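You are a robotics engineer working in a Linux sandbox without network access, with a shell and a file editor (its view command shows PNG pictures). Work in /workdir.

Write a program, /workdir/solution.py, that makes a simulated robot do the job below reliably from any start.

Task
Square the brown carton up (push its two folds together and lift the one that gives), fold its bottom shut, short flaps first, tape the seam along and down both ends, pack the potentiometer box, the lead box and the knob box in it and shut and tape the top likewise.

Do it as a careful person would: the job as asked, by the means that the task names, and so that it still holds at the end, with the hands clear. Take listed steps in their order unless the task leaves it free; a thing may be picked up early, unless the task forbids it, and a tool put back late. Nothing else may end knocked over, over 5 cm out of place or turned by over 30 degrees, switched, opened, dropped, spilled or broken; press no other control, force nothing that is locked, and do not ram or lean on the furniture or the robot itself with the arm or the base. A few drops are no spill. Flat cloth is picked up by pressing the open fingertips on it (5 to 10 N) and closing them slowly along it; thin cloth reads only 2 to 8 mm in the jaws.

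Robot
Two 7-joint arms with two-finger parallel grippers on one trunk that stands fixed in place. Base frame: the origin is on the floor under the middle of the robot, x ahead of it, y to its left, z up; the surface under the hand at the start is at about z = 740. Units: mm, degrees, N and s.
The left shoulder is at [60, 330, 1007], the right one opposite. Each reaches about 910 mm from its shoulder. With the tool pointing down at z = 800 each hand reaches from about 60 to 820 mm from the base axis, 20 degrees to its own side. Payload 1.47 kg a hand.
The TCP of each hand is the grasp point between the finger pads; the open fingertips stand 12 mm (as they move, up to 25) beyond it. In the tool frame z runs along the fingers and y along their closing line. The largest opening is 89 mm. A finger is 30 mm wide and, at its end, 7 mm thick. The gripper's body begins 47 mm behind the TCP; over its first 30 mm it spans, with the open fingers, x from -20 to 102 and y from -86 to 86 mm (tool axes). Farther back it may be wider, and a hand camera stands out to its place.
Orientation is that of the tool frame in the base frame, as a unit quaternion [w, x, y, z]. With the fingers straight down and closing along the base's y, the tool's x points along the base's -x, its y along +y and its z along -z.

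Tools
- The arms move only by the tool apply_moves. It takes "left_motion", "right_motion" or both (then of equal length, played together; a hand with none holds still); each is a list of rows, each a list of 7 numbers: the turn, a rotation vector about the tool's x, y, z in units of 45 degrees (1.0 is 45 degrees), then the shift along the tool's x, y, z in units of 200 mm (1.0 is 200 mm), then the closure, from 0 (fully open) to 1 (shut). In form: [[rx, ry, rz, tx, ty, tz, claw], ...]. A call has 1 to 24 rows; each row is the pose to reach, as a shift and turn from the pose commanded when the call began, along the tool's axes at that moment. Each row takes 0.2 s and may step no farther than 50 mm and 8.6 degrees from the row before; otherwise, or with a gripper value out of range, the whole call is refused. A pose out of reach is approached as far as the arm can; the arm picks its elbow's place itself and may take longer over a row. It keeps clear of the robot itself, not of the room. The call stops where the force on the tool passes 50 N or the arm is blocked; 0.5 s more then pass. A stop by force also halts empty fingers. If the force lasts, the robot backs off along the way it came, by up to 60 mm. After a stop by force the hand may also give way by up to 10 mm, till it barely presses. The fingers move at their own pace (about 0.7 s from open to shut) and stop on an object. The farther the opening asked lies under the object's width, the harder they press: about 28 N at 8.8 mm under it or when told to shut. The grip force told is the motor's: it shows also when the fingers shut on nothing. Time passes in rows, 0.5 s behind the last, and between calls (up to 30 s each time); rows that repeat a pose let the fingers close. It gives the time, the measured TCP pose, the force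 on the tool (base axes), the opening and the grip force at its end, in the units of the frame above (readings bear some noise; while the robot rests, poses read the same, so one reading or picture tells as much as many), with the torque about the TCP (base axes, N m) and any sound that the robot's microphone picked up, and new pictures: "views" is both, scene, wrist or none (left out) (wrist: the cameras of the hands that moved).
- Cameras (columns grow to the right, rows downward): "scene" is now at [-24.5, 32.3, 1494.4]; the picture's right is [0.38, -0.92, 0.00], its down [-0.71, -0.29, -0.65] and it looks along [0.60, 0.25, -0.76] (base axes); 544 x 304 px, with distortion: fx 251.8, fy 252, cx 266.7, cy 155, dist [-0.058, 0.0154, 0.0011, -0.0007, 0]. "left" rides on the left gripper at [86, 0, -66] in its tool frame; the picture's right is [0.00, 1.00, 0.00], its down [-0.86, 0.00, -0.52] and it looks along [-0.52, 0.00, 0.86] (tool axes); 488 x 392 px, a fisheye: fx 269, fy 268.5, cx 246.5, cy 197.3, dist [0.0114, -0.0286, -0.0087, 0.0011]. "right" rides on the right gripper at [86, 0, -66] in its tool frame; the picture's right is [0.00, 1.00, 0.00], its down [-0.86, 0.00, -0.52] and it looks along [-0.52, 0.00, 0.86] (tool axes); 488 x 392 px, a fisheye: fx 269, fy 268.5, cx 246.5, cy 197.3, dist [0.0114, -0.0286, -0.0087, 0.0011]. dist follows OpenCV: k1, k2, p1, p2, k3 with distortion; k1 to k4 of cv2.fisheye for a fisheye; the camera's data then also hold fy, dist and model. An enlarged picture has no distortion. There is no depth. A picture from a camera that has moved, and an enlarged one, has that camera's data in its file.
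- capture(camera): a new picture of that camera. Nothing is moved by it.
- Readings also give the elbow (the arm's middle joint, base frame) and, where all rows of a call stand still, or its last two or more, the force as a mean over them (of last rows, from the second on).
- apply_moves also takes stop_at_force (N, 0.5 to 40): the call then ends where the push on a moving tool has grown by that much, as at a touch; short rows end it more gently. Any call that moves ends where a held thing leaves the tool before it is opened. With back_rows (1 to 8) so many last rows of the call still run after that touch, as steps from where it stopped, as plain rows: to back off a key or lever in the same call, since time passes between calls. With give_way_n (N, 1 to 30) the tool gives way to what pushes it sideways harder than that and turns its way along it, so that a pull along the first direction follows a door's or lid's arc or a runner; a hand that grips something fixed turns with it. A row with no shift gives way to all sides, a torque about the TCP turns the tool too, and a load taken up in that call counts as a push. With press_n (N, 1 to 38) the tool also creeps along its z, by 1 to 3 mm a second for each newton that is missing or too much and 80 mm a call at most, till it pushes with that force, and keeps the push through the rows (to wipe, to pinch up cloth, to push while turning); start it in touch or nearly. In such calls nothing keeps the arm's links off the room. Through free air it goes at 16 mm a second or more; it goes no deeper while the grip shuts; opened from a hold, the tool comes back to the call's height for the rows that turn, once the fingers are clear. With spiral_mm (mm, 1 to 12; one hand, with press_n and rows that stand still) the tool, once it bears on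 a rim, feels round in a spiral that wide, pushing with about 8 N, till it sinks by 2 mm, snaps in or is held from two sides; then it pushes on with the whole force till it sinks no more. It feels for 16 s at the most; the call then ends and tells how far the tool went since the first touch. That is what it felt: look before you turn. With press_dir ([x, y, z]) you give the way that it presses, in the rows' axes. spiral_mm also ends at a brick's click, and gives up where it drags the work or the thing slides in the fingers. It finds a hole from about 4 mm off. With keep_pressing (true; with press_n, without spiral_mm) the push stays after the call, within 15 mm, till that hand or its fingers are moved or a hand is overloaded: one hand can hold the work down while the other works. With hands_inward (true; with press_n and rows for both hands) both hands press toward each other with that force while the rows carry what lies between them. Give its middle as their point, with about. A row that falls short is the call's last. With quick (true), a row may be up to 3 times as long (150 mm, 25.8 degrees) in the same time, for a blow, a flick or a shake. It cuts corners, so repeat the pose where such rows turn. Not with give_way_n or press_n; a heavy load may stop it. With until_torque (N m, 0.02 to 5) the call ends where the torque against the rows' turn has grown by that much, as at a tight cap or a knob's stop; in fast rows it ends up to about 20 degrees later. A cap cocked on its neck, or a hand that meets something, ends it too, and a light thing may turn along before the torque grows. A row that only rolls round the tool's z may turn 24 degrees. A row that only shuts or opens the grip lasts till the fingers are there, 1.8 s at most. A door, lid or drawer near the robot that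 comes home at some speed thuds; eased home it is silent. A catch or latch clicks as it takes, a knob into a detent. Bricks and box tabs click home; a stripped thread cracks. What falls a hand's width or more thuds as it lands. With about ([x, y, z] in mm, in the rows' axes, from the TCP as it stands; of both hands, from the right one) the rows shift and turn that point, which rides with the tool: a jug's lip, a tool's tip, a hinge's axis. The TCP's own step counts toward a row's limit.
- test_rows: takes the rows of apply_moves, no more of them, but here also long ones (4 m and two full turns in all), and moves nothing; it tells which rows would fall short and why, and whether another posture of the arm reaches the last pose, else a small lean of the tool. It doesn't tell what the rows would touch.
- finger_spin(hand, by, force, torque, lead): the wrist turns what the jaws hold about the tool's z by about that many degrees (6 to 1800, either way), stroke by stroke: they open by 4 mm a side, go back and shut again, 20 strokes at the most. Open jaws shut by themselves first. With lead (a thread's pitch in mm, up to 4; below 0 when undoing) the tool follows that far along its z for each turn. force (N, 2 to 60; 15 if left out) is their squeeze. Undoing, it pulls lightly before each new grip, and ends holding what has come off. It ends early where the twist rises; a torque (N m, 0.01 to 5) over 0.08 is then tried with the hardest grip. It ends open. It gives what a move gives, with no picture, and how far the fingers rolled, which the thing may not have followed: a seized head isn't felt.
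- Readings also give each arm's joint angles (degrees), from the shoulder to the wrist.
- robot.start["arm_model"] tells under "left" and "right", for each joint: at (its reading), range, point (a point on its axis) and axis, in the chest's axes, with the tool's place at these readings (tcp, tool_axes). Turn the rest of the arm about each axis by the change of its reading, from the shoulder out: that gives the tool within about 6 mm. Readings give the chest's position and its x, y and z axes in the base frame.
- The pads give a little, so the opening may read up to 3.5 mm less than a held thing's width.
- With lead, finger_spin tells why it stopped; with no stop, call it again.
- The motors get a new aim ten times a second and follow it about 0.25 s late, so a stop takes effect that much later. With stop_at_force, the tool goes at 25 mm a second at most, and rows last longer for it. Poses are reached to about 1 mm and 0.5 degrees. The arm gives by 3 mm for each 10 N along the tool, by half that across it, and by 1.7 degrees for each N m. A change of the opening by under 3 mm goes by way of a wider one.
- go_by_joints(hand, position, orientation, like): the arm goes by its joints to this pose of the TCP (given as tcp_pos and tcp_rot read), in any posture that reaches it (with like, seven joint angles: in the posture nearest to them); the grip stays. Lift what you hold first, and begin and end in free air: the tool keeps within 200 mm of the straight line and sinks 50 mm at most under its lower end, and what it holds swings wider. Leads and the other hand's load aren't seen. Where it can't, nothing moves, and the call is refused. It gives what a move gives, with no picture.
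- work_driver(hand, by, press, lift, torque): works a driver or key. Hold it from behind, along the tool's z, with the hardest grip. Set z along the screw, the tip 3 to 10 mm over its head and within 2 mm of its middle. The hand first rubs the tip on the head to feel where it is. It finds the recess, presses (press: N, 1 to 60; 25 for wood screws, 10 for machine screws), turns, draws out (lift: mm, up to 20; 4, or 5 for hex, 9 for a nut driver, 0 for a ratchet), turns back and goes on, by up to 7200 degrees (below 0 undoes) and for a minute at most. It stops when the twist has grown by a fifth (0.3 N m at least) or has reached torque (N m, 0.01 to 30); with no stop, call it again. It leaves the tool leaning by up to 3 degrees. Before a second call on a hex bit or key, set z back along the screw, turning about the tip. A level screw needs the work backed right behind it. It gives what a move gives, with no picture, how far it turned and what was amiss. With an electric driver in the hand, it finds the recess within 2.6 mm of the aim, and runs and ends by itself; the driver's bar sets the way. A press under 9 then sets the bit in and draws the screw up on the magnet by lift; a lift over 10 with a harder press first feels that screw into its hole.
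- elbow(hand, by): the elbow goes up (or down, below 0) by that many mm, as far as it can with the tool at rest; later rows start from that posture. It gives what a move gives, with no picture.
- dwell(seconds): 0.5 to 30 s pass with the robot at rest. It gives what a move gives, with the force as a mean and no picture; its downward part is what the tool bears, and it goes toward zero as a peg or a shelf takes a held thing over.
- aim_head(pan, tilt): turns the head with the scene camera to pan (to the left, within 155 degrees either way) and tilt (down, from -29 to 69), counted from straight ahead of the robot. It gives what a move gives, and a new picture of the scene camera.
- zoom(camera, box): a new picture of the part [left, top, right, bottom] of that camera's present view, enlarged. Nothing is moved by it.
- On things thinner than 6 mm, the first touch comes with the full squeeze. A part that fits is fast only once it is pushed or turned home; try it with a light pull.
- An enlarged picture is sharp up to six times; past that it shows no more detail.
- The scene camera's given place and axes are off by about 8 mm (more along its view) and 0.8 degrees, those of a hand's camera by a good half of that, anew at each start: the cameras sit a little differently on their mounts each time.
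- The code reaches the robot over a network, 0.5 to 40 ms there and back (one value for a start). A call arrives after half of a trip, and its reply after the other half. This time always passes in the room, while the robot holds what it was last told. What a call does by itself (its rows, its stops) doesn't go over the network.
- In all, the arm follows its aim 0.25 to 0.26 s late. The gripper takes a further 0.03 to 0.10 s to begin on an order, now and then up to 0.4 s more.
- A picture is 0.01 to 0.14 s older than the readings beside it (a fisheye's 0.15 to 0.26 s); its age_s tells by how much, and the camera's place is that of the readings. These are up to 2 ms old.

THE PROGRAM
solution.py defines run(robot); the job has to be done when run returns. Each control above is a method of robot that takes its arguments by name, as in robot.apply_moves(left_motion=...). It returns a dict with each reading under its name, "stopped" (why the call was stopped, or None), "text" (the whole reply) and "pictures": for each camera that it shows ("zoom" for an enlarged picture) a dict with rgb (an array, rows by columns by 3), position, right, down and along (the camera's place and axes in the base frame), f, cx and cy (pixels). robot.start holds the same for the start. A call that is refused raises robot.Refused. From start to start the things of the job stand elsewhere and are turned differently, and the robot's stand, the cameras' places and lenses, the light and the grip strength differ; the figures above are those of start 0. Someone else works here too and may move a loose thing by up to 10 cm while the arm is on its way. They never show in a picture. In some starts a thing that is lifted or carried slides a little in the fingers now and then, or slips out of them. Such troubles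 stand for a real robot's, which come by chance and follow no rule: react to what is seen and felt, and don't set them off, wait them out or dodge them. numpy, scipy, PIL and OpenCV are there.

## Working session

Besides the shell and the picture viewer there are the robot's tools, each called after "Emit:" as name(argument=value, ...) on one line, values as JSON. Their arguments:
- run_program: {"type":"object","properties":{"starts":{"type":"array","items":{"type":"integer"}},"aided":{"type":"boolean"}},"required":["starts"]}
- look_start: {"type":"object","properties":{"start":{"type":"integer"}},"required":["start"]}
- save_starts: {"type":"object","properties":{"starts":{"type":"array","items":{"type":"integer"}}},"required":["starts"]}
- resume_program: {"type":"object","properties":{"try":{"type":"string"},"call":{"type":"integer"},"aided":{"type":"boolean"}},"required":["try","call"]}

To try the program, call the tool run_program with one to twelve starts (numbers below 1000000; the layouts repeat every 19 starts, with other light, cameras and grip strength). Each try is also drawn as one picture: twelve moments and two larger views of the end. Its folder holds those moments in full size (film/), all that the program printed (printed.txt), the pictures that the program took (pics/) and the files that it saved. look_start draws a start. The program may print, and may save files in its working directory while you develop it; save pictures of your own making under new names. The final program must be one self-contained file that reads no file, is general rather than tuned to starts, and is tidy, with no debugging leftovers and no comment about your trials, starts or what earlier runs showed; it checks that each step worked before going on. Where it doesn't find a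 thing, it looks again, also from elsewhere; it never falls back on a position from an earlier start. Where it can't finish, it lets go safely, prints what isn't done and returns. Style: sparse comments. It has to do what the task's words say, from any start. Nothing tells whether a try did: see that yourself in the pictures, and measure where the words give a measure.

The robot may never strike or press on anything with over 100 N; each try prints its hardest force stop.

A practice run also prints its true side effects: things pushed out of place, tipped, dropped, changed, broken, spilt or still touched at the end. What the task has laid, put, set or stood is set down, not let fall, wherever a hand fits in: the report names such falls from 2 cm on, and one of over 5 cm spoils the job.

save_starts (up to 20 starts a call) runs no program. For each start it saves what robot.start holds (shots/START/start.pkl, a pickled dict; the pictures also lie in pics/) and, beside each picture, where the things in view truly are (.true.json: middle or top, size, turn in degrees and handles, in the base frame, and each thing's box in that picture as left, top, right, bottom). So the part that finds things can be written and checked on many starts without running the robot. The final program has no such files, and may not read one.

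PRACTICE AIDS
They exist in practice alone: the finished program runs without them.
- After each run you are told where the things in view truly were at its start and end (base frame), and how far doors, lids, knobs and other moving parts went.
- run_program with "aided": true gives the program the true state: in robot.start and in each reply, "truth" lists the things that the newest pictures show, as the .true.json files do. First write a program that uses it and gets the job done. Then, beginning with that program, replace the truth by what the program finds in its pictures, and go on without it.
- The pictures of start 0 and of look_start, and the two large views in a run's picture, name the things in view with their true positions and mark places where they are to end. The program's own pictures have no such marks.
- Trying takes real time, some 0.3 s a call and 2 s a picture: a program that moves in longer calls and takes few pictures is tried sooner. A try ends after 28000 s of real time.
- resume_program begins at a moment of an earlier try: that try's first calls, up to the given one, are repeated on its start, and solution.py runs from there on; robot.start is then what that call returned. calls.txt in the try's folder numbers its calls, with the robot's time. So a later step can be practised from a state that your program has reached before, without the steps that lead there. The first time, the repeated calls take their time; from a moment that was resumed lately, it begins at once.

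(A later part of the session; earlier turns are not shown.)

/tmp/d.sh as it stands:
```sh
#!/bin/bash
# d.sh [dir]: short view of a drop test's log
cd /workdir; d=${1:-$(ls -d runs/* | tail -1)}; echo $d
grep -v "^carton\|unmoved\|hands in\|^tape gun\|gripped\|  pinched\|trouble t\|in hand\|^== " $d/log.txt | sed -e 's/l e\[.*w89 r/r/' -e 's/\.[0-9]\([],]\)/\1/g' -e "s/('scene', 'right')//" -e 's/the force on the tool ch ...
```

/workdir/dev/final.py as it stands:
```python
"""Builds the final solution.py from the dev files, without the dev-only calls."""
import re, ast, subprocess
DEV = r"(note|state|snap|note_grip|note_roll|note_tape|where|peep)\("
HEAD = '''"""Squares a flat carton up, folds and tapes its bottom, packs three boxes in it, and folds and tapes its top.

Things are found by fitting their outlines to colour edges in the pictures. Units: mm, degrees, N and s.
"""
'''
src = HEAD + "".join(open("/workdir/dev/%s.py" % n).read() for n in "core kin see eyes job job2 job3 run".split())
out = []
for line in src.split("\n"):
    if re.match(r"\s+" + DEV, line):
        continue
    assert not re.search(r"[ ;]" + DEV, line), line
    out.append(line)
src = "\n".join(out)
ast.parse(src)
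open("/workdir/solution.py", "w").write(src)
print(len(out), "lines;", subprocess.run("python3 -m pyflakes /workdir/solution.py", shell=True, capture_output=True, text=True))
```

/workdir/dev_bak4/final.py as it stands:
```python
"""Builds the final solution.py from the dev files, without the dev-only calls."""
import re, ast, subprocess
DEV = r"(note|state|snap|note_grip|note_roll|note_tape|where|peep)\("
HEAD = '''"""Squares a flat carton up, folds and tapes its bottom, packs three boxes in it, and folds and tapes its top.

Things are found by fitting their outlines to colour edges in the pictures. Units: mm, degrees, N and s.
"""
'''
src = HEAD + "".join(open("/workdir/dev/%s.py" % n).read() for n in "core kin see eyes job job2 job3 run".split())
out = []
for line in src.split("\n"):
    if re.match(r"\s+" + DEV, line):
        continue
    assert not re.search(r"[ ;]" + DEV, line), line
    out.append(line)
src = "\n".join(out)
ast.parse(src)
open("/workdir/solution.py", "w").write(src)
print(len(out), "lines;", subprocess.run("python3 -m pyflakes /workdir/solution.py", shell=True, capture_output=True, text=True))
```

```bash
cd /workdir; wc -l dev/*.py solution.py; cat runs/065_start12/log.txt | tail -60 | cut -c1-220
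```

```text
   240 dev/core.py
    83 dev/dbg.py
   125 dev/dev.py
   124 dev/dry.py
    34 dev/e1.py
    17 dev/e2.py
    36 dev/e_flaps.py
     6 dev/ed.py
    50 dev/exp_square.py
   165 dev/eyes.py
    19 dev/final.py
   398 dev/job.py
   361 dev/job2.py
   111 dev/job3.py
    75 dev/kin.py
    16 dev/mont.py
    50 dev/off.py
    32 dev/plan.py
    89 dev/run.py
   192 dev/see.py
    83 dev/x.py
  1843 solution.py
  4149 total
unmoved? scene 0.54 [-0.3, 0.3, 0.1] [0.54]
  squeezed -5.5 t=201 l e[3, 6, 1] F[6.5, 6.4, -0.9] w60 r e[-1, -4, -1] F[-6.6, -6.9, 3.5] w60
  carried t=203 l e[1, 5, 1] F[0.4, 6.8, -0.2] w60 r e[2, -5, -2] F[-0.9, -7.2, -0.1] w60
  set -0.2 t=206 l e[0, 0, 0] F[0.8, 1.6, 1.1] w60 r e[0, 0, 0] F[0.3, -1.4, 0.4] w60
carton [515.8, 35.0, -0.1, 0.2, 0.3, 0.1, 0.1, 0.5] true [516.  35. 866.] front [516. -42.] yaw 0.0 bw=90 fbf=0 lw=90 [0.84]
== 3_shut168: call 123 t=213
carton [515.9, 34.5, -0.1, 0.2, 0.2, 0.4, 0.1, 0.6] true [516.  35. 866.] front [516. -42.] yaw 0.0 bw=90 fbf=0 lw=90 [0.83]
unmoved? scene 0.27 [0.3, 0.0, -0.1] [0.27]
  short t=233 l e[-3, 0, 0] F[-3.8, 0.5, 2.9] w0 r e[1, -1, 0] F[3.8, 0.1, 0.7] w0
    carton [] true [509.  35. 867.] front [505. -42.] yaw 0.0 btf=-0 bw=93 fbf=0 ftf=0 lbf=160 lw=87 rbf=172 rw=87 [0.27]
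carton [512.2, 35.5, -0.7, -2.4, 92.4, 92.8, 0.1, 0.6] true [512.5  36.  866. ] front [508. -41.] yaw -1.0 bw=93 fbf=0 lbf=99 lw=87 rbf=101 [0.80]
carton [512.4, 35.7, -0.6, -2.6, 92.4, 92.8, 0.1, 0.6] true [512.5  36.  866. ] front [508. -41.] yaw -1.0 bw=93 fbf=0 lbf=99 lw=87 rbf=101 [0.80]
unmoved? scene 0.81 [-0.1, 0.0, 0.0] [0.81]
  long t=262 l e[0, -3, 6] F[1.5, -3.6, 8.0] w0 r e[2, 3, 6] F[-0.7, 2.4, 7.7] w0
    carton [] true [512.5  35.  866. ] front [508. -42.] yaw -1.0 bbf=87 btf=-0 bw=93 fbf=86 ftf=0 lbf=98 lw=87 rbf=101 rw=87 [0.81]
carton [512.1, 34.8, -0.5, -2.6, 90.0, 90.0, 42.4, 42.4] true [512.  35. 866.] front [508. -42.] yaw -1.0 bbf=43 bw=93 fbf=43 lbf=98 lw=87 rbf=101 [0.82]
== 4_droptest4intabsgun01001062: call 149 t=270
tape gun [537.8, -294.5, 36.5, 0.0, 0.0, 1.0] [0.75]
unmoved? right 0.27 [-5.3, -2.1, -0.0] [0.27]
  gripped t=279 l e[0, 0, 0] F[-0.2, -0.6, -0.2] w89 r e[0, 0, 1] F[1.9, -0.5, 0.2] w22
DROP row 9 43 [ 541.9 -326.8  848.8] 0.2
    ('scene', 'right') [(0.6, 4), (0.59, 4), (0.5, 2), (0.5, 1), (0.49, 2)] tape gun [595.0, -380.0, 6.4, 589.5, -373.5, 9.2, 54.1] [0.41]
carton [512.3, 34.6, -0.6, -2.6, 90.0, 90.0, 42.2, 42.3] true [512.  35. 866.] front [508. -42.] yaw -1.0 bbf=43 bw=93 fbf=43 lbf=98 lw=87 rbf=101 [0.82]
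reach right [7.0, 0.0, 0.0, -10.0] [0.82]
  pinched t=306 l e[-1, 0, 0] F[-0.3, -0.4, 0.6] w89 r e[-1, 0, 2] F[-0.3, 0.3, -0.8] w58
tape gun [577.3, -315.9, 17.3, 0.0, 0.0, 1.0] [0.53]
carton [512.2, 34.6, -0.5, -2.6, 90.0, 90.0, 42.2, 42.3] true [512.  35. 866.] front [508. -42.] yaw -1.0 bbf=43 bw=93 fbf=43 lbf=98 lw=87 rbf=101 [0.82]
reach right [5.0, 0.0, 0.0, -10.0] [0.82]
  pinched t=329 l e[-1, 0, 0] F[0.0, -0.9, -0.5] w89 r e[0, -1, 0] F[-1.6, -0.3, 0.7] w22
  dragged t=332 l e[-1, 0, 0] F[-0.1, 0.0, -0.1] w89 r e[0, -2, 0] F[-0.2, -0.8, -3.9] w22
tape gun [537.7, -294.4, 36.8, 0.0, 0.0, 1.0] [0.73]
tape gun [537.6, -294.4, 36.8, 0.0, 0.0, 1.0] [0.72]
unmoved? right 0.28 [-5.0, -3.5, -0.1] [0.28]
  gripped t=350 l e[-1, 0, 0] F[0.1, 0.3, -0.3] w89 r e[0, 1, 1] F[0.8, -1.3, 0.0] w22
DROP row 43 43 [ 502.1 -232.5 1104.4] 0.0
    ('scene', 'right') [(0.75, 0), (0.53, 2), (0.51, 2), (0.48, 4), (0.46, 3)] tape gun [740.0, -170.0, 161.4, 741.4, -170.7, 163.0, 58.3] [0.58]
carton [512.4, 34.5, -0.6, -2.6, 90.0, 90.0, 42.5, 42.1] true [512.  35. 866.] front [508. -42.] yaw -1.0 bbf=43 bw=93 fbf=43 lbf=98 lw=87 rbf=101 [0.82]
reach right [21.0, 2.5, 0.6, -9.7] [0.82]
  pinched t=388 l e[-1, 0, 0] F[-0.7, 0.6, 0.5] w89 r e[0, -1, 0] F[0.7, -0.9, 3.9] w22
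  dragged t=403 l e[-1, 0, 0] F[0.1, 0.3, 0.3] w89 r e[0, -1, -2] F[-0.8, -0.3, 1.8] w22
tape gun [537.7, -293.2, 35.9, 0.0, 0.0, 1.0] [0.73]
tape gun [537.6, -293.2, 35.9, 0.0, 0.0, 1.0] [0.73]
unmoved? right 0.27 [-5.1, -2.5, -0.0] [0.27]
  gripped t=420 l e[-1, 0, 0] F[0.8, 0.5, 0.3] w89 r e[0, 0, -2] F[0.3, -0.2, 0.8] w22
DROP row 21 43 [ 518.  -327.1 1009.6] 0.0
Trouble: the tape gun can't be seen
    at tidy_gun:1162 see_gun:1156 call 235
  trouble t=432 l e[-1, 0, 0] F[-0.6, 0.5, 1.1] w89 r e[0, 0, 0] F[0.1, -0.1, -0.1] w89
    hands in carton's frame [-65. 235. 480.] [ -59. -305.  480.]
Trouble: the tape gun can't be seen
    at tidy_gun:1162 see_gun:1156 call 244
  trouble t=432 l e[-1, 0, 0] F[-0.6, 0.5, 1.1] w89 r e[0, 0, 0] F[0.1, -0.1, -0.1] w89
    hands in carton's frame [-65. 235. 480.] [ -59. -305.  480.]
Trouble: the tape gun can't be seen
    at tidy_gun:1162 see_gun:1156 call 253
  trouble t=432 l e[-1, 0, 0] F[-0.6, 0.5, 1.1] w89 r e[0, 0, 0] F[0.1, -0.1, -0.1] w89
    hands in carton's frame [-65. 235. 480.] [ -59. -305.  480.]
FAILED ['File "solution.py", line 773, in attempt', 'File "solution.py", line 767, in attempt', 'File "solution.py", line 1162, in tidy_gun', 'File "solution.py", line 1156, in see_gun'] <run_path>.Failed: the tape gun c
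  failed t=432 l e[-1, 0, 0] F[-0.6, 0.5, 1.1] w89 r e[0, 0, 0] F[0.1, -0.1, -0.1] w89
[ 124.8   15.9 -130.1   83.7   12.5  106.2   87. ] [ 14.5  -8.9  -5.   84.1  -0.6 104.6  99.3]
```

```bash
cd /workdir; /tmp/d.sh runs/065_start18 | tail -8; ls runs/065_start18 runs/065_start18/film | head -50
```

```text
runs/065_start18
 |cameras [-0, -0, -0, -1, 7, 21, 0, 0, 0, 0, 0, 0, -0, 0, 0, 3, -0, -3] |place [525, 35] |slide to [[564, -13, 3], [549, -13, 3]] | pressed t=45 l | slid t=47 l | pushed t=68 l | popped t=72 l | 75 t=78 l | 88 t=99 l | press t=105 r | peak t=131 r | squeezed -7.8 t=152 l | carried t=156 l | set 5.3 t=158 l | squeezed -6.9 t=178 l | carried t=180 l | set 5.1 t=181 l | squeezed -6.2 t=202 l | carried t=204 l | set 2.2 t=206 l | short t=234 l | carton [] true [522.5 35. 866. ] front [522. -42.] yaw 0.0 btf=0 bw=91 fbf=0 ftf=1 lbf=161 ltf=-0 lw=89 rbf=172 rtf=0 rw=89 | long t=263 l | carton [] true [524.5 39.5 866. ] front [522. -37.] yaw 0.0 bbf=89 btf=2 bw=92 fbf=82 ftf=-1 lbf=93 ltf=-0 lw=88 rbf=100 rtf=0 rw=88
DROP row 42 43 [ 499.9 -241.3 1097] 0.0 | [(0.75, 0), (0, 2), (0.48, 4), (0.48, 2), (0.43, 3)] tape gun [720, -135, 175, 715, -134, 175, 55] |reach right [25, 2, 0, -9] | dragged t=348 r
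DROP row 16 42 [ 528.5 -331.2 963] 0.1 | [(0.44, 1), (0.43, 1)] tape gun [485, -245, 25, 481, -242, 25, 31] |reach right [9, 0, 0, -10] | dragged t=398 r | [(0.47, 1), (0.37, 1)] tape gun [605, -265, 0, 603, -266, -1, 39] | right gun pinched t=417 r | touched -18 t=428 r | [(0.71, 0), (0.49, 4), (0.47, 2), (0.43, 3), (0.41, 1)] tape gun [610, -250, -4, 602, -249, -2, 60] |reach right [10, 0, 0, -10] | dragged t=462 r
DROP row 26 43 [ 511.3 -316.1 1016] 0.0 | ('scene',) [(0.44, 1), (0.38, 4)] tape gun [675, 110, -79, 674, 106, -78, 14] | at drag_gun:1237 pinch_gun:1209 call 265
Trouble: the tape gun lies out of reach | at tidy_gun:1183 pull_gun:1249 pinch_gun:1209 call 268 | ('scene',) [(0.44, 1), (0.38, 4)] tape gun [675, 110, -79, 672, 106, -79, 14] | at drag_gun:1237 pinch_gun:1209 call 278
Trouble: the tape gun lies out of reach | at tidy_gun:1183 pull_gun:1249 pinch_gun:1209 call 281 | ('scene',) [(0.44, 1), (0.38, 4)] tape gun [675, 110, -79, 672, 106, -79, 13] | at drag_gun:1237 pinch_gun:1209 call 291
Trouble: the tape gun lies out of reach | at tidy_gun:1183 pull_gun:1249 pinch_gun:1209 call 294 |FAILED ['File "solution.py", line 767, in attempt', 'File "solution.py", line 1183, in tidy_gun', 'File "solution.py", line 1249, in pull_gun', 'File | failed t=495 r |[ 124.3 16. -129.7 83.6 12.6 106.3 87] [ 13.7 -8.8 -4.2 83.9 -0.8 104.8 99]
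runs/065_start18:
calls.txt
film
film.png
fit_025.png
fit_027.png
fit_029.png
fit_030.png
fit_035.png
fit_047.png
fit_052.png
fit_062.png
fit_066.png
fit_078.png
fit_079.png
fit_083.png
fit_095.png
fit_099.png
fit_111.png
fit_115.png
fit_126.png
fit_127.png
fit_131.png
fit_140.png
fit_141.png
fit_145.png
fit_152.png
fit_153.png
fit_157.png
fit_166.png
fit_169.png
fit_171.png
fit_172.png
fit_182.png
fit_183.png
fit_187.png
fit_195.png
fit_198.png
fit_200.png
fit_201.png
fit_210.png
fit_213.png
fit_215.png
fit_216.png
fit_229.png
fit_232.png
fit_234.png
fit_235.png
fit_244.png
fit_245.png
```

```bash
cd /workdir; cp solution.py /tmp/solution_dev065.py; python3 dev/final.py; wc -l solution.py; sed -n 1,420p solution.py
```

```text
1592 lines; CompletedProcess(args='python3 -m pyflakes /workdir/solution.py', returncode=1, stdout='', stderr='
python3.13: No module named pyflakes\n')
1591 solution.py
"""Squares a flat carton up, folds and tapes its bottom, packs three boxes in it, and folds and tapes its top.

Things are found by fitting their outlines to colour edges in the pictures. Units: mm, degrees, N and s.
"""
import itertools
import math
import re

import cv2
import numpy as np
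from scipy.spatial.transform import Rotation as Rot

HANDS = ("left", "right")
X, Y, Z = np.eye(3)
SIDE = {"left": 1, "right": -1}
TABLE, HIGH, WALL = 740.0, 1080.0, 455.0


class Failed(Exception):
    pass


class Slipped(Failed):
    pass


class Refusal(Failed):
    pass


def unit(v):
    v = np.asarray(v, float)
    return v / np.linalg.norm(v)


def turn(axis, deg):
    return Rot.from_rotvec(unit(axis) * math.radians(deg)).as_matrix()


def tool(z, x):
    """Tool axes with the fingers along z and the camera's side towards x."""
    z = unit(z)
    x = unit(np.asarray(x, float) - z * np.dot(x, z))
    return np.column_stack([x, np.cross(z, x), z])


def from_quat(q):
    return Rot.from_quat([q[1], q[2], q[3], q[0]]).as_matrix()


def to_quat(R):
    q = Rot.from_matrix(R).as_quat()
    return [float(q[3]), float(q[0]), float(q[1]), float(q[2])]


def rotvec(R):
    return Rot.from_matrix(R).as_rotvec(degrees=True)


def wrapped(angle, period=360):
    return (angle + period / 2) % period - period / 2


def ramp(value, off, on):
    return np.clip((value - off) / (on - off), 0, 1)


class Arms:
    def __init__(self, robot):
        self.robot = robot
        self.now = dict(robot.start)
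        self.chain = {h: Chain(robot.start, h) for h in HANDS}
        self.cmd = {h: self.pose(h) for h in HANDS}
        self.claw = {h: closure(self.width(h)) for h in HANDS}
        self.trail, self.heard = [], ""

    def pose(self, h):
        return np.array(self.now[h + "_tcp_pos"], float), from_quat(self.now[h + "_tcp_rot"])

    def pos(self, h):
        return self.pose(h)[0]

    def width(self, h):
        return self.now[h + "_width"]

    def force(self, h):
        return np.array(self.now[h + "_wrist_force"], float)

    def joints(self, h):
        return np.array(self.now[h + "_joint angles"], float)

    def call(self, name, **kw):
        try:
            reply = getattr(self.robot, name)(**kw)
        except self.robot.Refused as why:
            raise Refusal(f"{name} was refused: {why}") from None
        self.now.update(reply)
        self.heard += " ".join(re.findall(r"heard: .*", reply["text"]))
        return reply

    def sync(self, *hands):
        """Later moves count from where the hands truly are, which takes out the arms' own errors."""
        for h in hands or HANDS:
            self.cmd[h] = self.pose(h)

    def jump(self, h, p, R, joints, splits=2):
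        try:
            why = self.call("go_by_joints", hand=h, position=p.tolist(), orientation=to_quat(R), like=[float(v) for v in joints])["stopped"]
        except Refusal:
            if not splits:
                raise
            middle = (self.joints(h) + joints) / 2
            self.jump(h, *self.chain[h].forward(middle)[:2], middle, splits - 1)
            return self.jump(h, p, R, joints, splits - 1)
        self.sync(h)
        self.forget(h)
        if why:
            raise stop(why)

    def jump_upright(self, h, p, R, first):
        self.jump(h, p, R, self.chain[h].posture(p, R, first)[0])

    def plan(self, h, path, wrist=80):
        """The cost of a path, and the posture at its start that suits it best."""
        return self.chain[h].plan(self.steps({h: path}, 30, 8, {h: (*path[0][:2], 0.0)})[h], wrist)

    def prepare(self, h, path, wrist=80):
        """Goes by joints to a path's start, with the elbow set for the rest of it."""
        cost, joints = self.plan(h, path, wrist)
        if cost > 600:
            raise Failed(f"the {h} hand can't reach its work")
        self.jump(h, *path[0][:2], joints)

    def steps(self, paths, mm, deg, last=None):
        """Cuts waypoints (position, axes, closure; None keeps) into rows that both hands share."""
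        last = last or {h: (*self.cmd[h], self.claw[h]) for h in paths}
        out = {h: [] for h in paths}
        for i in range(max(len(p) for p in paths.values())):
            goal, n = {}, 1
            for h, path in paths.items():
                w = tuple(path[i]) + (None,) * 3 if i < len(path) else (None,) * 3
                goal[h] = tuple(last[h][k] if w[k] is None else w[k] for k in range(3))
                far = np.linalg.norm(goal[h][0] - last[h][0]) / mm
                wide = np.linalg.norm(rotvec(last[h][1].T @ goal[h][1])) / deg
                n = max(n, math.ceil(max(far, wide) - 1e-6))
            for h in paths:
                (p0, R0, _), (p1, R1, c) = last[h], goal[h]
                v = rotvec(R0.T @ R1)
                for k in range(1, n + 1):
                    R = R0 @ Rot.from_rotvec(v * k / n, degrees=True).as_matrix()
                    out[h].append((p0 + (p1 - p0) * k / n, R, c))
                last[h] = goal[h]
        return out

    def rows(self, h, poses):
        p0, R0 = self.cmd[h]
        return [[*map(float, rotvec(R0.T @ R) / 45), *map(float, R0.T @ (p - p0) / 200), float(np.clip(c, 0, 1))]
                for p, R, c in poses]

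    def play(self, mm=45.0, deg=8.0, frame=None, holding=False, **kw):
        """Plays waypoints, given in frame (origin, axes), and tells why they were stopped, if they were."""
        paths = {h: kw.pop(h) for h in HANDS if h in kw}
        if frame is not None:
            paths = {h: [framed(frame, w) for w in path] for h, path in paths.items()}
        poses = self.steps(paths, mm, deg)
        total, i, freed = len(next(iter(poses.values()))), 0, 0
        while i < total:
            size = math.ceil((total - i) / math.ceil((total - i) / 22))
            reply = self.call("apply_moves", **{h + "_motion": self.rows(h, poses[h][i:i + size]) for h in poses}, **kw)
            why, short = reply["stopped"], re.search(r".*out of reach.*", reply["text"])
            row = re.search(r"row (\d+)", why or "")
            done = int(row.group(1)) - 1 if row else 0 if why else size
            self.trail += [{h: (*self.cmd[h], self.claw[h]) for h in poses}] + [{h: poses[h][k] for h in poses} for k in range(i, i + done - 1)]
            for h in poses:
                p, R, self.claw[h] = poses[h][i + size - 1]
                self.cmd[h] = self.pose(h) if why or short or "press_n" in kw else (p, R)
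            if short:
                raise Failed(short.group(0))
            # a finger that comes free of what it pushed is reported like a lost load
            if why and "held thing" in why and not holding and freed < 8:
                i, freed = i + (done if row else size - 1), freed + 1
                rest = self.steps({h: poses[h][i:] for h in poses}, max(mm, 20), deg)
                poses, total, i = rest, len(next(iter(rest.values()))), 0
            elif why:
                return why
            else:
                i += size
        return None

    def move(self, **kw):
        why = self.play(**kw)
        if why:
            raise stop(why)

    def hover(self, **kw):
        self.move(**kw)
        self.sync(*[h for h in HANDS if h in kw])

    def shift(self, by, *hands, **kw):
        self.move(**{h: [(self.cmd[h][0] + by,)] for h in hands}, **kw)

    def back_out(self, *hands):
        """Takes the hands back the way they came since they were last in the clear."""
        rows = [{h: row[h] for h in hands if h in row} for row in self.trail[::-1]]
        try:
            for moving, group in itertools.groupby(filter(None, rows), tuple):
                group = list(group)
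                self.move(**{h: [row[h] for row in group] for h in moving})
        finally:
            self.forget(*hands)

    def forget(self, *hands):
        self.trail = [{h: w for h, w in row.items() if h not in hands} for row in self.trail if set(row) - set(hands)]


def stop(why):
    return (Slipped if "held thing" in why else Failed)(f"a move was stopped: {why}")


def framed(frame, waypoint):
    p, R, claw = (*waypoint, None, None)[:3]
    return frame[0] + frame[1] @ p, None if R is None else frame[1] @ R, claw


def overhead(waypoint):
    p, R = waypoint[:2]
    return np.array([np.clip(p[0], 380, 580), min(p[1], 330), max(p[2], HIGH)]), tool(-Z, R[:, 0])


def from_above(path):
    return [(overhead(path[0])[0], path[0][1]), *path, overhead(path[-1])]


def frame_at(pose, height=0.0):
    return np.array([pose[0], pose[1], TABLE + height]), turn(Z, pose[2])


def tip(width):
    """How far the fingertips stand beyond the TCP at this opening."""
    return math.sqrt(3600 - (width / 2 - 6) ** 2) - 34.3


def closure(width):
    return 1 - width / 89


class Chain:
    """One arm's kinematics in the base frame."""

    def __init__(self, start, h):
        m = start["arm_model"][h]
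        o, C = np.array(start["chest position"], float), np.array(start["chest axes"], float).T
        self.side = SIDE[h]
        self.at = np.array(m["at"], float)
        self.lo, self.hi = np.array(m["range"], float).T
        self.point = np.array(m["point"]) @ C.T + o
        self.axis = np.array([unit(C @ a) for a in np.array(m["axis"], float)])
        self.tcp = C @ np.array(m["tcp"]) + o
        self.axes = Rot.from_matrix(C @ np.array(m["tool_axes"]).T).as_matrix()

    def forward(self, q):
        R, t = np.eye(3), np.zeros(3)
        points, axes = [], []
        turns = Rot.from_rotvec(self.axis * np.radians(q - self.at)[:, None]).as_matrix()
        for p, a, Q in zip(self.point, self.axis, turns):
            points.append(R @ p + t)
            axes.append(R @ a)
            t = R @ (p - Q @ p) + t
            R = R @ Q
        return R @ self.tcp + t, R @ self.axes, np.array(points), np.array(axes)

    def inverse(self, p, R, q, rounds=40, free=np.ones(7)):
        """The least change of the free joints that reaches the pose, and by how much it misses."""
        q = np.array(q, float)
        for left in range(rounds, -1, -1):
            p1, R1, points, axes = self.forward(q)
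            e = np.r_[(p - p1) / 300, np.radians(rotvec(R @ R1.T))]
            if np.linalg.norm(e) < 2e-3 or not left:
                break
            J = np.r_[np.cross(axes, p1 - points).T / 300, axes.T] * free
            dq = np.degrees(J.T @ np.linalg.solve(J @ J.T + 3e-4 * np.eye(6), e))
            q = np.clip(q + dq * min(1, 15 / (np.abs(dq).max() + 1e-9)), self.lo + 1, self.hi - 1)
        return q, 300 * np.linalg.norm(e)

    def posture(self, p, R, first, wrist=80, second=None):
        """The posture for a pose with the first joint (or else the second) at that angle and the wrist bent that way, and its miss."""
        out = p - self.point[0]
        bearing = math.degrees(math.atan2(-self.side * out[1], out[0]))
        roll = wrapped(math.degrees(math.atan2(self.side * R[1, 0], R[0, 0])) + bearing)
        seed = [first, second or 20, bearing - first, 140 - wrist / 3, 0, wrist, roll]
        return self.inverse(p, R, seed, free=np.arange(7) != (1 if second else 0))

    def strain(self, q, wall):
        """How near a posture is to the joints' ends, to a straight wrist, to the mast and to the wall on the left."""
        _, _, points, axes = self.forward(q)
        elbow, wrist = points[3], points[4]
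        leftmost = max(elbow[1] + 100 * abs(axes[3, 1]) + 55, wrist[1] + 80)
        mast = min(np.hypot(*(elbow + (wrist - elbow) * t)[:2]) for t in (0, 0.3, 0.6, 1))
        return (4 * max(leftmost - wall, 0) + 2 * max(150 - mast, 0) + 6 * max(q[3] - 162, 0) + 0.25 * max(1230 - elbow[2], 0) + 0.3 * max(230 - self.side * elbow[1], 0)
                + 4 * max(12 - np.minimum(q - self.lo, self.hi - q).min(), 0) + max(25 - abs(q[5]), 0) + 6 * max(16 - q[1], 0) * (self.side > 0))

    def plan(self, poses, wrist=80):
        """The cost and the posture for the first pose from which the arm follows the others best."""
        wall = max(WALL, max(p[1] for p, *_ in poses) + 75)
        best = np.inf, None
        for first, second in [(a, None) for a in range(20 if self.side > 0 else -40, 161, 10)] + [(120, a) for a in range(15, 66, 5)]:
            start, miss = self.posture(*poses[0][:2], first, wrist, second)
            if miss > 2 or self.side > 0 and start[1] < 3:
                continue
            q, worst, travel = start, 0.0, 0.0
            for p, R, _ in poses:
                new, miss = self.inverse(p, R, q, 4)
                worst = max(worst, self.strain(new, wall) + 20 * miss + 2 * max(np.abs(new - q).max() - 20, 0))
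                travel, q = travel + 0.03 * np.linalg.norm(new - q), new
                if worst + travel > best[0]:
                    break
            else:
                best = min(best, (worst + travel + 200 * (q[5] < 0), start), key=lambda option: option[0])
        return best


def project(pic, points):
    c = (np.atleast_2d(points) - pic["position"]) @ np.array([pic["right"], pic["down"], pic["along"]]).T
    if pic.get("model") == "fisheye":
        r = np.hypot(c[:, 0], c[:, 1]) + 1e-9
        t = np.minimum(np.arctan2(r, c[:, 2]), 1.3)
        xy = c[:, :2] * (t * np.polyval([*pic["dist"][::-1], 1], t * t) / r)[:, None]
    else:
        xy = c[:, :2] / np.maximum(c[:, 2:], 1)
        if "dist" in pic:
            r2 = np.minimum((xy * xy).sum(1), 3)
            xy = xy * np.polyval([pic["dist"][1], pic["dist"][0], 1], r2)[:, None]
    return xy * [pic["f"], pic.get("fy", pic["f"])] + [pic["cx"], pic["cy"]]


def remount(pic, error):
    """The picture's camera, turned (degrees) and shifted (mm) in its own axes."""
    axes = np.array([pic["right"], pic["down"], pic["along"]]).T
    right, down, along = (axes @ Rot.from_rotvec(error[:3], degrees=True).as_matrix()).T
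    return {**pic, "position": pic["position"] + axes @ error[3:], "right": right, "down": down, "along": along}


def sample(image, uv):
    uv = uv.astype(np.float32)
    return cv2.remap(image, uv[..., 0], uv[..., 1], cv2.INTER_LINEAR)


def inside(pic, uv, margin=1):
    return ((uv > margin) & (uv < np.array(pic["rgb"].shape[1::-1]) - 1 - margin)).all(-1)


def lattice(xs, ys, z):
    return np.stack(np.meshgrid(xs, ys, [z], indexing="ij"), -1)[:, :, 0].astype(float)


def plan_view(pic, image, grid):
    return sample(image, project(pic, grid.reshape(-1, 3)).reshape(*grid.shape[:2], 2))


def chroma(rgb):
    r, g, b = np.moveaxis(np.log(cv2.GaussianBlur(rgb.astype(np.float32), (0, 0), 0.7) + 4), 2, 0)
    return np.dstack([r - g, g - b, np.maximum(np.maximum(r, g), b)])


def colour(pic, name):
    """How much each pixel is of that colour, judged against the table's."""
    a, b, light = np.moveaxis(pic["tint"], 2, 0)
    lit = ramp(light, -2.1, -1.6)
    if name == "dark":
        return ramp(light, -0.35, -1.15) * ramp(np.maximum(abs(a + 0.07), abs(b + 0.17)), 0.5, 0.3)
    if name == "blue":
        return ramp(a + b, -0.7, -1.0) * lit
    if name == "yellow":
        return ramp(b - 2 * a, 0.2, 0.5) * ramp(b, 0.3, 0.5) * lit
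    if name == "red":
        return ramp(a - b, 0.25, 0.6) * lit
    if name == "orange":
        return ramp(a, 0.14, 0.24) * ramp(b, 0.2, 0.36) * ramp(b - 2 * a, 0.45, 0.25) * ramp(a - b, 0.4, 0.2) * lit
    if name == "gun":
        return np.maximum(colour(pic, "red"), colour(pic, "orange"))
    return ramp(a, 0.025, 0.1) * ramp(a - b, 0.45, 0.25) * ramp(b - 2 * a, 0.35, 0.15) * lit * (1 - colour(pic, "orange"))


def outline(shapes):
    """Points round a union of convex shapes: their two corners, the share between these, the normal."""
    corners, first = np.vstack(shapes), np.cumsum([0] + [len(s) for s in shapes])
    rings = [k + cv2.convexHull(s.astype(np.float32), returnPoints=False)[:, 0] for k, s in zip(first, shapes)]
    i, j = np.concatenate(rings), np.concatenate([np.roll(r, -1) for r in rings])
    d = corners[j] - corners[i]
    length = np.linalg.norm(d, axis=1) + 1e-9
    normal = d[:, ::-1] * [1, -1] / length[:, None]
    count = np.clip(length / 4, 1, 150).astype(int)
    e = np.repeat(np.arange(len(i)), count)
    t = np.concatenate([(np.arange(n) + 0.5) / n for n in count])[:, None]
    beyond = (corners[i[e]] + t * d[e] + normal[e]) @ normal.T > (corners[i] * normal).sum(1)
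    ends = np.cumsum([0] + [len(r) for r in rings])
    free = np.all([beyond[:, a:b].any(1) for a, b in zip(ends, ends[1:])], 0)
    return i[e][free], j[e][free], t[free], normal[e][free]


def fit(masks, draw, expected, spread, reaches, start=None):
    """The values at which the shapes that draw gives for each mask lie on its edges, and the least share that does in any direction."""
    expected, spread = np.array(expected, float), np.array(spread, float)
    x = np.array(expected if start is None else start, float)
    for reach in reaches:
        drawn = [draw(x + d) for d in np.vstack([0 * spread, np.diag(spread) / 100])]
        half = max(4, int(reach * 0.6))
        s = np.arange(-2 * reach - half, 2 * reach + half + 1) / 2
        slopes, misses, steps, normals = [], [], [], []
        for k, mask in enumerate(masks):
            i, j, t, n = outline(drawn[0][k])
            points = [(1 - t) * c[i] + t * c[j] for c in (np.vstack(d[k]) for d in drawn)]
            seen = inside({"rgb": mask}, points[0], 4)
            if not seen.any():
                continue
            profile = sample(mask, np.clip(points[0][:, None] + n[:, None] * s[:, None], 0, np.array(mask.shape[::-1]) - 1))
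            kernel = np.r_[np.ones(half), 0, -np.ones(half)] / half
            step = np.lib.stride_tricks.sliding_window_view(profile, len(kernel), 1) @ kernel
            best = (step * (1 - 0.3 * (s[half:-half] / reach) ** 2)).argmax(1)
            slopes.append(np.stack([((p - points[0]) * n).sum(1) * 100 for p in points[1:]], 1)[seen])
```

```bash
cd /workdir; sed -n 420,800p solution.py
```

```text
            slopes.append(np.stack([((p - points[0]) * n).sum(1) * 100 for p in points[1:]], 1)[seen])
            normals.append(n[seen])
            misses.append(s[half:-half][best][seen])
            steps.append(step[np.arange(len(best)), best][seen])
        if not slopes:
            return x, 0.0
        J, miss, strength = np.vstack(slopes), np.concatenate(misses), ramp(np.concatenate(steps), 0.2, 0.6)
        change = np.zeros(len(x))
        for _ in range(5):
            w = 0.2 * strength / (1 + ((miss - J @ change) / (0.25 * reach)) ** 2) ** 2
            change = np.linalg.solve(J.T * w @ J + np.eye(len(x)), J.T * w @ miss - (x - expected) / spread)
        x += change * spread
    held = strength * (abs(miss - J @ change) < 2.5)
    facing = (np.vstack(normals) @ drum(0, 0, 1, (0,))[:15, :2].T) ** 4
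    return x, float((held @ facing / (facing.sum(0) + 3)).min())


def block(x, y, z):
    return np.array([[a, b, c] for a in x for b in y for c in z], float)


def drum(x, y, radius, z):
    t = np.radians(np.arange(0, 360, 12))
    return np.array([[x + radius * math.cos(a), y + radius * math.sin(a), c] for a in t for c in z])


def finger_tips(p, R, width):
    return [block((-15, 15), (s * width / 2, s * (width / 2 + 7)), (tip(width) - 24, tip(width))) @ R.T + p for s in (1, -1)]


def placed(model, values, scale=1.0):
    return [scale * s @ turn(Z, values[2]).T + [values[0], values[1], TABLE] for s in model(*values[3:])]


def box_model(height):
    """A box that lies flat (40 high) or on its narrow side (52)."""
    return [block((-57, 57), (height / 2 - 45.5, 45.5 - height / 2), (0, height - 0.5))]


def gun_model():
    return [drum(35.5, 9, 53, (5, 54)), block((-152, -26), (-28, -6), (16, 42))]


def upset_gun_model():
    """The gun with its plate on top, which hides half of the roll."""
    roll = drum(35.5, -9, 53, (5, 54))
    return [roll[roll[:, 1] < -14], block((-152, -38), (6, 28), (16, 42))]


def edgewise_gun_model(side, pitch):
    """The gun on its edge, with its hub to the left (side 1) or right and its nose dipped by pitch."""
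    parts = [(s - 29 * Z) @ (turn(Y, pitch) @ turn(X, -90 * side)).T for s in gun_model() + [drum(141.8, -51.5, 12, (4, 54))]]
    return lambda: [s - np.vstack(parts)[:, 2].min() * Z for s in parts]


def rise(angle):
    """Direction of a short wall of the lying carton, which rises from flat by angle."""
    return math.sin(math.radians(angle)) * Z - math.cos(math.radians(angle)) * Y


def flat_model():
    return [block((-49, 49), (-185, 185), (0, 10)), block((-125, 125), (-180, 180), (0, 10))]


def carton_plates(skew, upper=(0, 0, 0, 0), lower=(0, 0, 0, 0)):
    """The carton about its middle, its seam along x; the near, far, left and right flaps are folded in by these angles."""
    across, plates = turn(Z, skew) @ Y, []
    walls = (-110 * X, across, 75, 47), (110 * X, -across, 75, 47), (75 * across, X, 110, 51), (-75 * across, -X, 110, 51)
    for (middle, along, half, hinge), *angles in zip(walls, upper, lower):
        out = np.cross(Z, along)
        plates.append(block((-half - 1, half + 1), (0, 3.5), (-hinge, hinge)) @ [along, out, Z] + middle)
        for s, a in zip((1, -1), np.radians(angles)):
            up = s * math.cos(a) * Z - math.sin(a) * out
            flap = block((3 - half, half - 3), (-1.75, 1.75), (0, 75.5)) @ [along, np.cross(up, along), up]
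            plates.append(flap + middle + 1.75 * out + s * hinge * Z)
    return plates


def tube_model(angle):
    """The opened carton about the long wall that it lies on; angle is that of its short walls."""
    return [p @ [Y, Z, X] + 75 * rise(angle) + 3.5 * Z for p in carton_plates(90 - angle)]


def standing_model(middle):
    """The carton with its walls' middle at that height, by its skew and its upper flaps' angles."""
    lower = [0 if middle > 100 else 90] * 4
    return lambda skew, *upper: [p + middle * Z for p in carton_plates(skew, upper, lower)]


def lying_model():
    """The carton on a short wall, its open end towards the robot."""
    return [p @ [Z, Y, -X] + 113.5 * Z for p in carton_plates(0, lower=[90] * 4)]


REACHES = (24, 16, 10, 6, 4, 3, 3)
SURE = {"brown": 0.45, "gun": 0.45, "red": 0.6, "blue": 0.45, "yellow": 0.5}
BOXES = {"potentiometer box": "blue", "lead box": "red", "knob box": "yellow"}


class Eyes:
    def __init__(self, arms):
        self.arms = arms
        self.error = {camera: np.zeros(6) for camera in ("scene", *HANDS)}
        self.table, self.whole, self.camera = {}, {}, "scene"

    def prepare(self, camera, pic):
        tint = chroma(pic["rgb"])
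        if camera not in self.table:
            ys = {"scene": np.r_[-480:-240:10, 240:480:10], "left": np.r_[230:520:10], "right": np.r_[-480:-230:10]}
            patch = plan_view(pic, tint, lattice(np.r_[420:690:10], ys[camera], TABLE))
            self.table[camera] = np.median(patch.reshape(-1, 3), 0)
        return {**remount(pic, self.error[camera]), "tint": tint - self.table[camera]}

    def look(self, camera="scene"):
        self.whole[camera] = self.prepare(camera, self.arms.call("capture", camera=camera)["pictures"][camera])
        return self.whole[camera]

    def close_up(self, solids, margin, camera="scene"):
        """An enlarged picture that holds the solids, with about margin (mm) round them."""
        whole = self.whole[camera] if camera == "scene" else self.look(camera)
        points = np.vstack(solids)
        uv = project(whole, np.vstack([points + margin * d for d in (X, Y, -X, -Y)]))
        size = np.array(whole["rgb"].shape[1::-1])
        half = size * np.clip((np.ptp(uv, axis=0) / size).max(), 0.17, 0.98) / 2
        middle = np.clip((uv.min(0) + uv.max(0)) / 2, half, size - half)
        box = [int(v) for v in np.r_[middle - half, middle + half]]
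        return self.prepare(camera, self.arms.call("zoom", camera=camera, box=box)["pictures"]["zoom"])

    def tips(self, h):
        return finger_tips(*self.arms.pose(h), self.arms.width(h))

    def calibrate(self, camera, views):
        """Finds how the camera sits on its mount from (picture, fingertips) pairs."""
        masks = [colour(pic, "dark") for pic, _ in views]
        starts, spread = np.zeros((1, 6)), np.array([0.8, 0.8, 0.8, 8, 8, 12]) * (1 if camera == "scene" else 0.55)

        def draw(error):
            return [[project(remount(pic, error), s) for s in tips] for pic, tips in views]
        if camera == "scene":
            starts = np.array([[0, 0, roll, 0, 0, along] for roll in (-1, 1) for along in (-18.0, 0, 18)])
            for start in starts:
                shift = np.median([best_shift(mask, shapes, 70) / pic["f"] for mask, shapes, (pic, _) in zip(masks, draw(start), views)], 0)
                start[:2] = np.degrees([shift[1], -shift[0]])
        error, share = max((fit(masks, draw, np.zeros(6), spread, (20, 14, 10, 6, 4, 3, 3), start) for start in starts), key=lambda f: f[1])
        if share > 0.35:
            self.error[camera] = self.error[camera] + error
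        return share > 0.35

    def match(self, pic, hue, model, guess, spread):
        """The fitted values and their share of edges; things may look a little larger or smaller than they are."""
        values, share = fit([colour(pic, hue)], lambda v: [[project(pic, s) for s in placed(model, v[:-1], v[-1])]],
                            np.r_[guess, 1], np.r_[spread, 0.01], REACHES)
        return values[:-1], share

    def measure(self, hue, model, guess, spread=(), camera="scene"):
        pic, self.camera = self.close_up(placed(model, guess), 30, camera), camera
        return self.match(pic, hue, model, guess, np.r_[60, 60, 30, spread])

    def find(self, hue, model, guess, spread=(), turns=range(-40, 41, 10), known=True, cameras=("scene", *HANDS)):
        """The values (x, y, yaw and the model's own) of a thing on the table, or None."""
        guess = np.array(guess, float)
        for camera in cameras:
            if known and camera == cameras[0]:
                values, share = self.measure(hue, model, guess, spread, camera)
                if share > SURE[hue] + 0.1:
                    return values
            for start, _ in likely_places([self.look(camera)], hue, model, guess, turns):
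                values, share = self.measure(hue, model, start, spread, camera)
                if share > 0.15 and np.abs(values - start)[:2].max() > 12:
                    values, share = self.measure(hue, model, values, spread, camera)
                if share > SURE[hue]:
                    return values
        return None


def shows(pic, hue, point):
    return sample(colour(pic, hue), project(pic, point + 6 * drum(0, 0, 1, (0,)))[None]).mean() > 0.3


def likely_places(pics, hue, model, guess, turns):
    """The three places on the table where the colour fills the model's outline best, each with its score."""
    level = TABLE + np.mean([s[:, 2].mean() for s in model(*guess[3:])])
    grid = lattice(np.r_[150:960:5], np.r_[-650:700:5], level)
    scores = np.zeros((len(turns), *grid.shape[:2]))
    for pic in pics:
        eye, plan = pic["position"], plan_view(pic, colour(pic, hue), grid) / len(pics)
        for score, t in zip(scores, turns):
            inner = np.zeros((121, 121), np.uint8)
            for s in placed(model, np.r_[guess[:2], guess[2] + t, guess[3:]]):
                shadow = (eye + (s - eye) * (level - eye[2]) / np.minimum(s[:, 2:] - eye[2], -1))[:, :2] - guess[:2]
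                cv2.fillConvexPoly(inner, cv2.convexHull(np.round(shadow[:, ::-1] / 5 + 60).astype(np.int32)), 1)
            band = cv2.dilate(inner, np.ones((7, 7))) - inner
            score += cv2.filter2D(plan, -1, inner / max(inner.sum(), 1) - band / max(band.sum(), 1), borderType=cv2.BORDER_CONSTANT)
    for _ in range(3):
        k, i, j = np.unravel_index(scores.argmax(), scores.shape)
        if scores[k, i, j] < 0.2:
            return
        yield np.r_[grid[i, j, :2], guess[2] + turns[k], guess[3:]], scores[k, i, j]
        scores[:, max(i - 10, 0):i + 11, max(j - 10, 0):j + 11] = 0


def best_shift(mask, shapes, reach):
    """The shift in pixels that lays the shapes' outline best on the mask's edge."""
    i, j, t, n = outline(shapes)
    corners = np.vstack(shapes)
    points = ((1 - t) * corners[i] + t * corners[j])[::2]
    shifts = lattice(np.r_[-reach:reach:3], np.r_[-reach:reach:3], 0)[..., :2].reshape(-1, 1, 2)
    score = sum(side * sample(mask, points - 4 * side * n[::2] + shifts).mean(1) for side in (1, -1))
    return shifts[score.argmax(), 0]


class Room:
    """Where the table's front edge is, and how far each place on it is from anything but the carton."""

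    def __init__(self, pic, gun):
        self.grid = lattice(np.r_[100:1000:4], np.r_[-640:640:4], TABLE)
        a, b, light = np.moveaxis(plan_view(pic, pic["tint"], self.grid), 2, 0)
        free = ((a > -0.06) & (a < 0.22) & (b > -0.085) & (b < 0.26) & (light > -1.3)).astype(np.uint8)
        free = cv2.morphologyEx(free, cv2.MORPH_CLOSE, np.ones((3, 3)))
        front = int(np.percentile(cv2.morphologyEx(free, cv2.MORPH_OPEN, np.ones((7, 7)))[:, 90:230].argmax(0), 75))
        self.edge, free[:front + 3] = self.grid[front, 0, 0], 1
        for s in placed(lambda: gun_model() + [block((60, 155), (-64, -15), (0,))], gun):
            cv2.fillConvexPoly(free, cv2.convexHull(np.round((s - self.grid[0, 0])[:, 1::-1] / 4).astype(np.int32)), 0)
        self.gap = 4 * (cv2.distanceTransform(free, cv2.DIST_L2, 5) - cv2.distanceTransform(1 - free, cv2.DIST_L2, 5))

    def crowding(self, points, poses, margin):
        """For each pose (x, y, yaw), how deep the points come within margin of other things."""
        c, s = np.cos(np.radians(poses[:, 2:])), np.sin(np.radians(poses[:, 2:]))
        x = poses[:, :1] + c * points[:, 0] - s * points[:, 1] - self.grid[0, 0, 0]
        y = poses[:, 1:2] + s * points[:, 0] + c * points[:, 1] - self.grid[0, 0, 1]
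        return np.maximum(margin - sample(self.gap, np.dstack([y, x]) / 4).min(1), 0)

    def work_place(self):
        needs = np.vstack([patch(-135, 135, -140, 140), patch(135, 180, -40, 40)])
        poses = lattice(np.r_[490:526:5], np.r_[25:46:5], 0).reshape(-1, 3)
        cost = (4 * self.crowding(needs, poses, 5) + 4 * np.maximum(self.edge + 135 - poses[:, 0], 0)
                + 0.7 * self.crowding(patch(-60, 60, -140, 140), poses, 55) + np.hypot(poses[:, 0] - 515, poses[:, 1] - 35))
        return poses[cost.argmin(), :2]

    def squaring_way(self, now, place):
        """The poses to slide the flat carton through, if any, so that the fingers fit in beside both of its folds."""
        card = patch(-127, 127, -183, 183)
        fingers = np.vstack([patch(-52, 52, 190, 228), patch(-52, 52, -228, -190)])
        slides = lattice(np.r_[-160:121:10], np.r_[-80:81:8], 0).reshape(-1, 3)
        poses = np.vstack([now + slides - [0, 0, now[2] * share] for share in (0, 0.25, 0.5, 0.75, 1)] + [now])
        bends = np.array([now + (poses - now) * share for share in (0.5, X, Y + Z)])
        swept = np.array([np.max([self.crowding(card, p, 0) for p in ((now + bend) / 2, bend, (bend + poses) / 2)], 0) for bend in bends])
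        overhang = np.maximum(self.edge + 130 - poses[:, 0], 0)
        cost = (6 * self.crowding(fingers, poses, 8) + 0.3 * self.crowding(fingers, poses, 35) + 4 * self.crowding(card, poses, 4)
                + 4 * swept.min(0) + 0.3 * overhang + 6 * np.maximum(overhang - 70, 0) + 2 * np.maximum(abs(poses[:, 2]) - 10, 0)
                + np.maximum(abs(poses[:, 0] - place[0] + 25) - 55, 0) + 0.08 * np.linalg.norm(poses - now, axis=1))
        k = cost.argmin()
        return [bends[swept[:, k].argmin(), k], poses[k]] if cost[k] < cost[-1] - 12 else []


def patch(x0, x1, y0, y1):
    return lattice(np.linspace(x0, x1, 2 + int(x1 - x0) // 16), np.linspace(y0, y1, 2 + int(y1 - y0) // 16), 0).reshape(-1, 3)


def side_grip(point, n, d, width=60, lean=26):
    """Pose that lays the edges of both fingertips on a wall with outward normal n, coming along d."""
    R = tool(math.cos(math.radians(lean)) * d - math.sin(math.radians(lean)) * n, n)
    return point - R @ [-15, 0, tip(width)], R, closure(width)


def leaning(side, out, along=np.zeros(3)):
    """Fingers down with the camera towards side, the hand leaning that way by out degrees."""
    return tool(-Z - math.tan(math.radians(out)) * side - along, side)


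def on_flap(hinge, n, angle, r, R, off=0.0):
    """Pose of a shut hand whose tip bears, from the side n, on a flap that is folded away by angle."""
    a = math.radians(angle)
    e, m = math.cos(a) * Z - math.sin(a) * n, math.sin(a) * Z + math.cos(a) * n
    return hinge + r * e + (off + 1.75 + np.abs(m @ R) @ [15, 7, 0]) * m - tip(0) * R[:, 2], R, 1.0


def long_flap(angle, splay=None, up=0.0):
    """Both hands on the long flaps; with splay, clear of flaps that stand out by that angle."""
    off = 0.0 if splay is None else 76 * math.sin(math.radians(splay)) + 18
    up += 0.0 if splay is None else 76 * math.cos(math.radians(splay)) - 86
    return {h: on_flap(77 * s * Y + (51 + up) * Z, s * Y, angle, np.interp(angle, [0, 60, 90], [68, 52, 46]), leaning(s * Y, 27), off)
            for h, s in SIDE.items()}


def on_tips(point, R, width):
    """Pose with the middle between the fingertips over point and their lowest edge at its height."""
    return point + (np.abs(R[2]) @ [15, width / 2 + 7, 0]) * Z - tip(width) * R[:, 2], R, closure(width)


def box_grip(height):
    return np.array([-10, 0, height + 2.0]), leaning(X, -10)


def rolling_at(roller, phi):
    """The gun's frame with its roller there and its handle raised by phi from pointing at the robot."""
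    axes = turn(Y, phi) @ np.column_stack([X, Z, -Y])
    return roller - axes @ ROLLER, axes


def give(phi):
    """How far the held gun's roller yields to a force, in mm a newton."""
    axes = rolling_at(ROLLER, phi)[1]
    return axes @ np.diag([0.4, 2.2, 0]) @ axes.T


def moved(waypoint, by):
    return (waypoint[0] + by, *waypoint[1:])


def beside(pose, y):
    return np.r_[framed(frame_at(pose), (y * Y,))[0][:2], pose[2]]


def both(*poses):
    return {h: [pose[h] for pose in poses] for h in HANDS}


def alike(a, b, within):
    return max(abs(a[0] - b[0]), abs(a[1] - b[1]), 2 * abs(wrapped(a[2] - b[2]))) < within


OUTWARD = {h: tool(-Z, s * Y) for h, s in SIDE.items()}
READY = {h: np.array([450, 270 * s, 1220.0]) for h, s in SIDE.items()}
ON_FLAPS, ON_END, ON_BOTTOM = 126.0, 113.7, 53.0
TAIL = 6
HAND = np.vstack([block((77, 108), (-13, 13), (-66,)), block((-15, 15), (-84, 84), (-60,)), block((-54,), (-15, 15), (-100,))])
WRIST = block((-45, 45), (-50, 50), (-150, -250))
ROLLER, BLADE = np.array([141.8, -51.5, 29]), np.array([129.3, -24.8, 29])
# the gun's frame in the hand's: held aslant, its handle's end bears on the gripper and can't sink
GRIP = leaning(X, -48).T @ [55, 17, -29] + 6 * Z, leaning(X, -48).T
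ON_SHOW = rolling_at(np.array([500, -230, 900]), 80)
GUN_WAY = [(np.array([540, -330, 850.0]), tool(X - 0.7 * Z, X)), (np.array([520, -330, 1010.0]), tool(-Z, X)),
           (np.array([500, -300, 1030.0]), tool(-Z, -Y))]
GUN_POSES = [(gun_model, 0), (upset_gun_model, 0), (edgewise_gun_model(1, -21), 1), (edgewise_gun_model(1, 50), 1), (edgewise_gun_model(-1, -7), -1)]
ALL_ROUND = range(-180, 180, 10)


class Job:
    def __init__(self, robot):
        self.arms = Arms(robot)
        self.eyes = Eyes(self.arms)
        self.carton = self.shape = self.place = self.clearing = self.gun = self.held = self.shown = self.box = None
        self.proud = self.astray = self.laid = False
        self.opening, self.skew, self.middle, self.flaps = 3.0, 0.0, ON_FLAPS, np.zeros(4)

    def attempt(self, step, *args, tries=3):
        for n in range(tries):
            try:
                if n:
                    self.withdraw()
                return step(*args)
            except Failed as error:
                trouble = error
                print(f"Trouble: {trouble}")
        self.withdraw()
        raise trouble

    def withdraw(self):
        """Takes both hands clear of the work, and sets down what they hold."""
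        A = self.arms
        if self.held is not None and A.width("right") < 15:
            self.release_gun()
        try:
            A.back_out(*HANDS)
        except Failed:
            A.shift(40 * Z, *HANDS, mm=5, stop_at_force=15)
        if self.box is not None and 30 < A.width("left") < 56:
            self.put_box()
        if self.held is not None and A.width("right") < 30:
            self.stand_back("left")
            self.put_gun()
        self.box = self.held = self.shown = None
        self.stand_back()

    def stand_back(self, *hands):
        A = self.arms
        hands = [h for h in hands or HANDS if np.linalg.norm(A.pos(h) - READY[h]) > 20]
        if hands:
            A.forget(*hands)
            A.move(**{h: [(A.cmd[h][0] + np.clip(HIGH - A.cmd[h][0][2], 0, 40) * Z,), (*overhead(A.cmd[h]), 0.0)] for h in hands})
```

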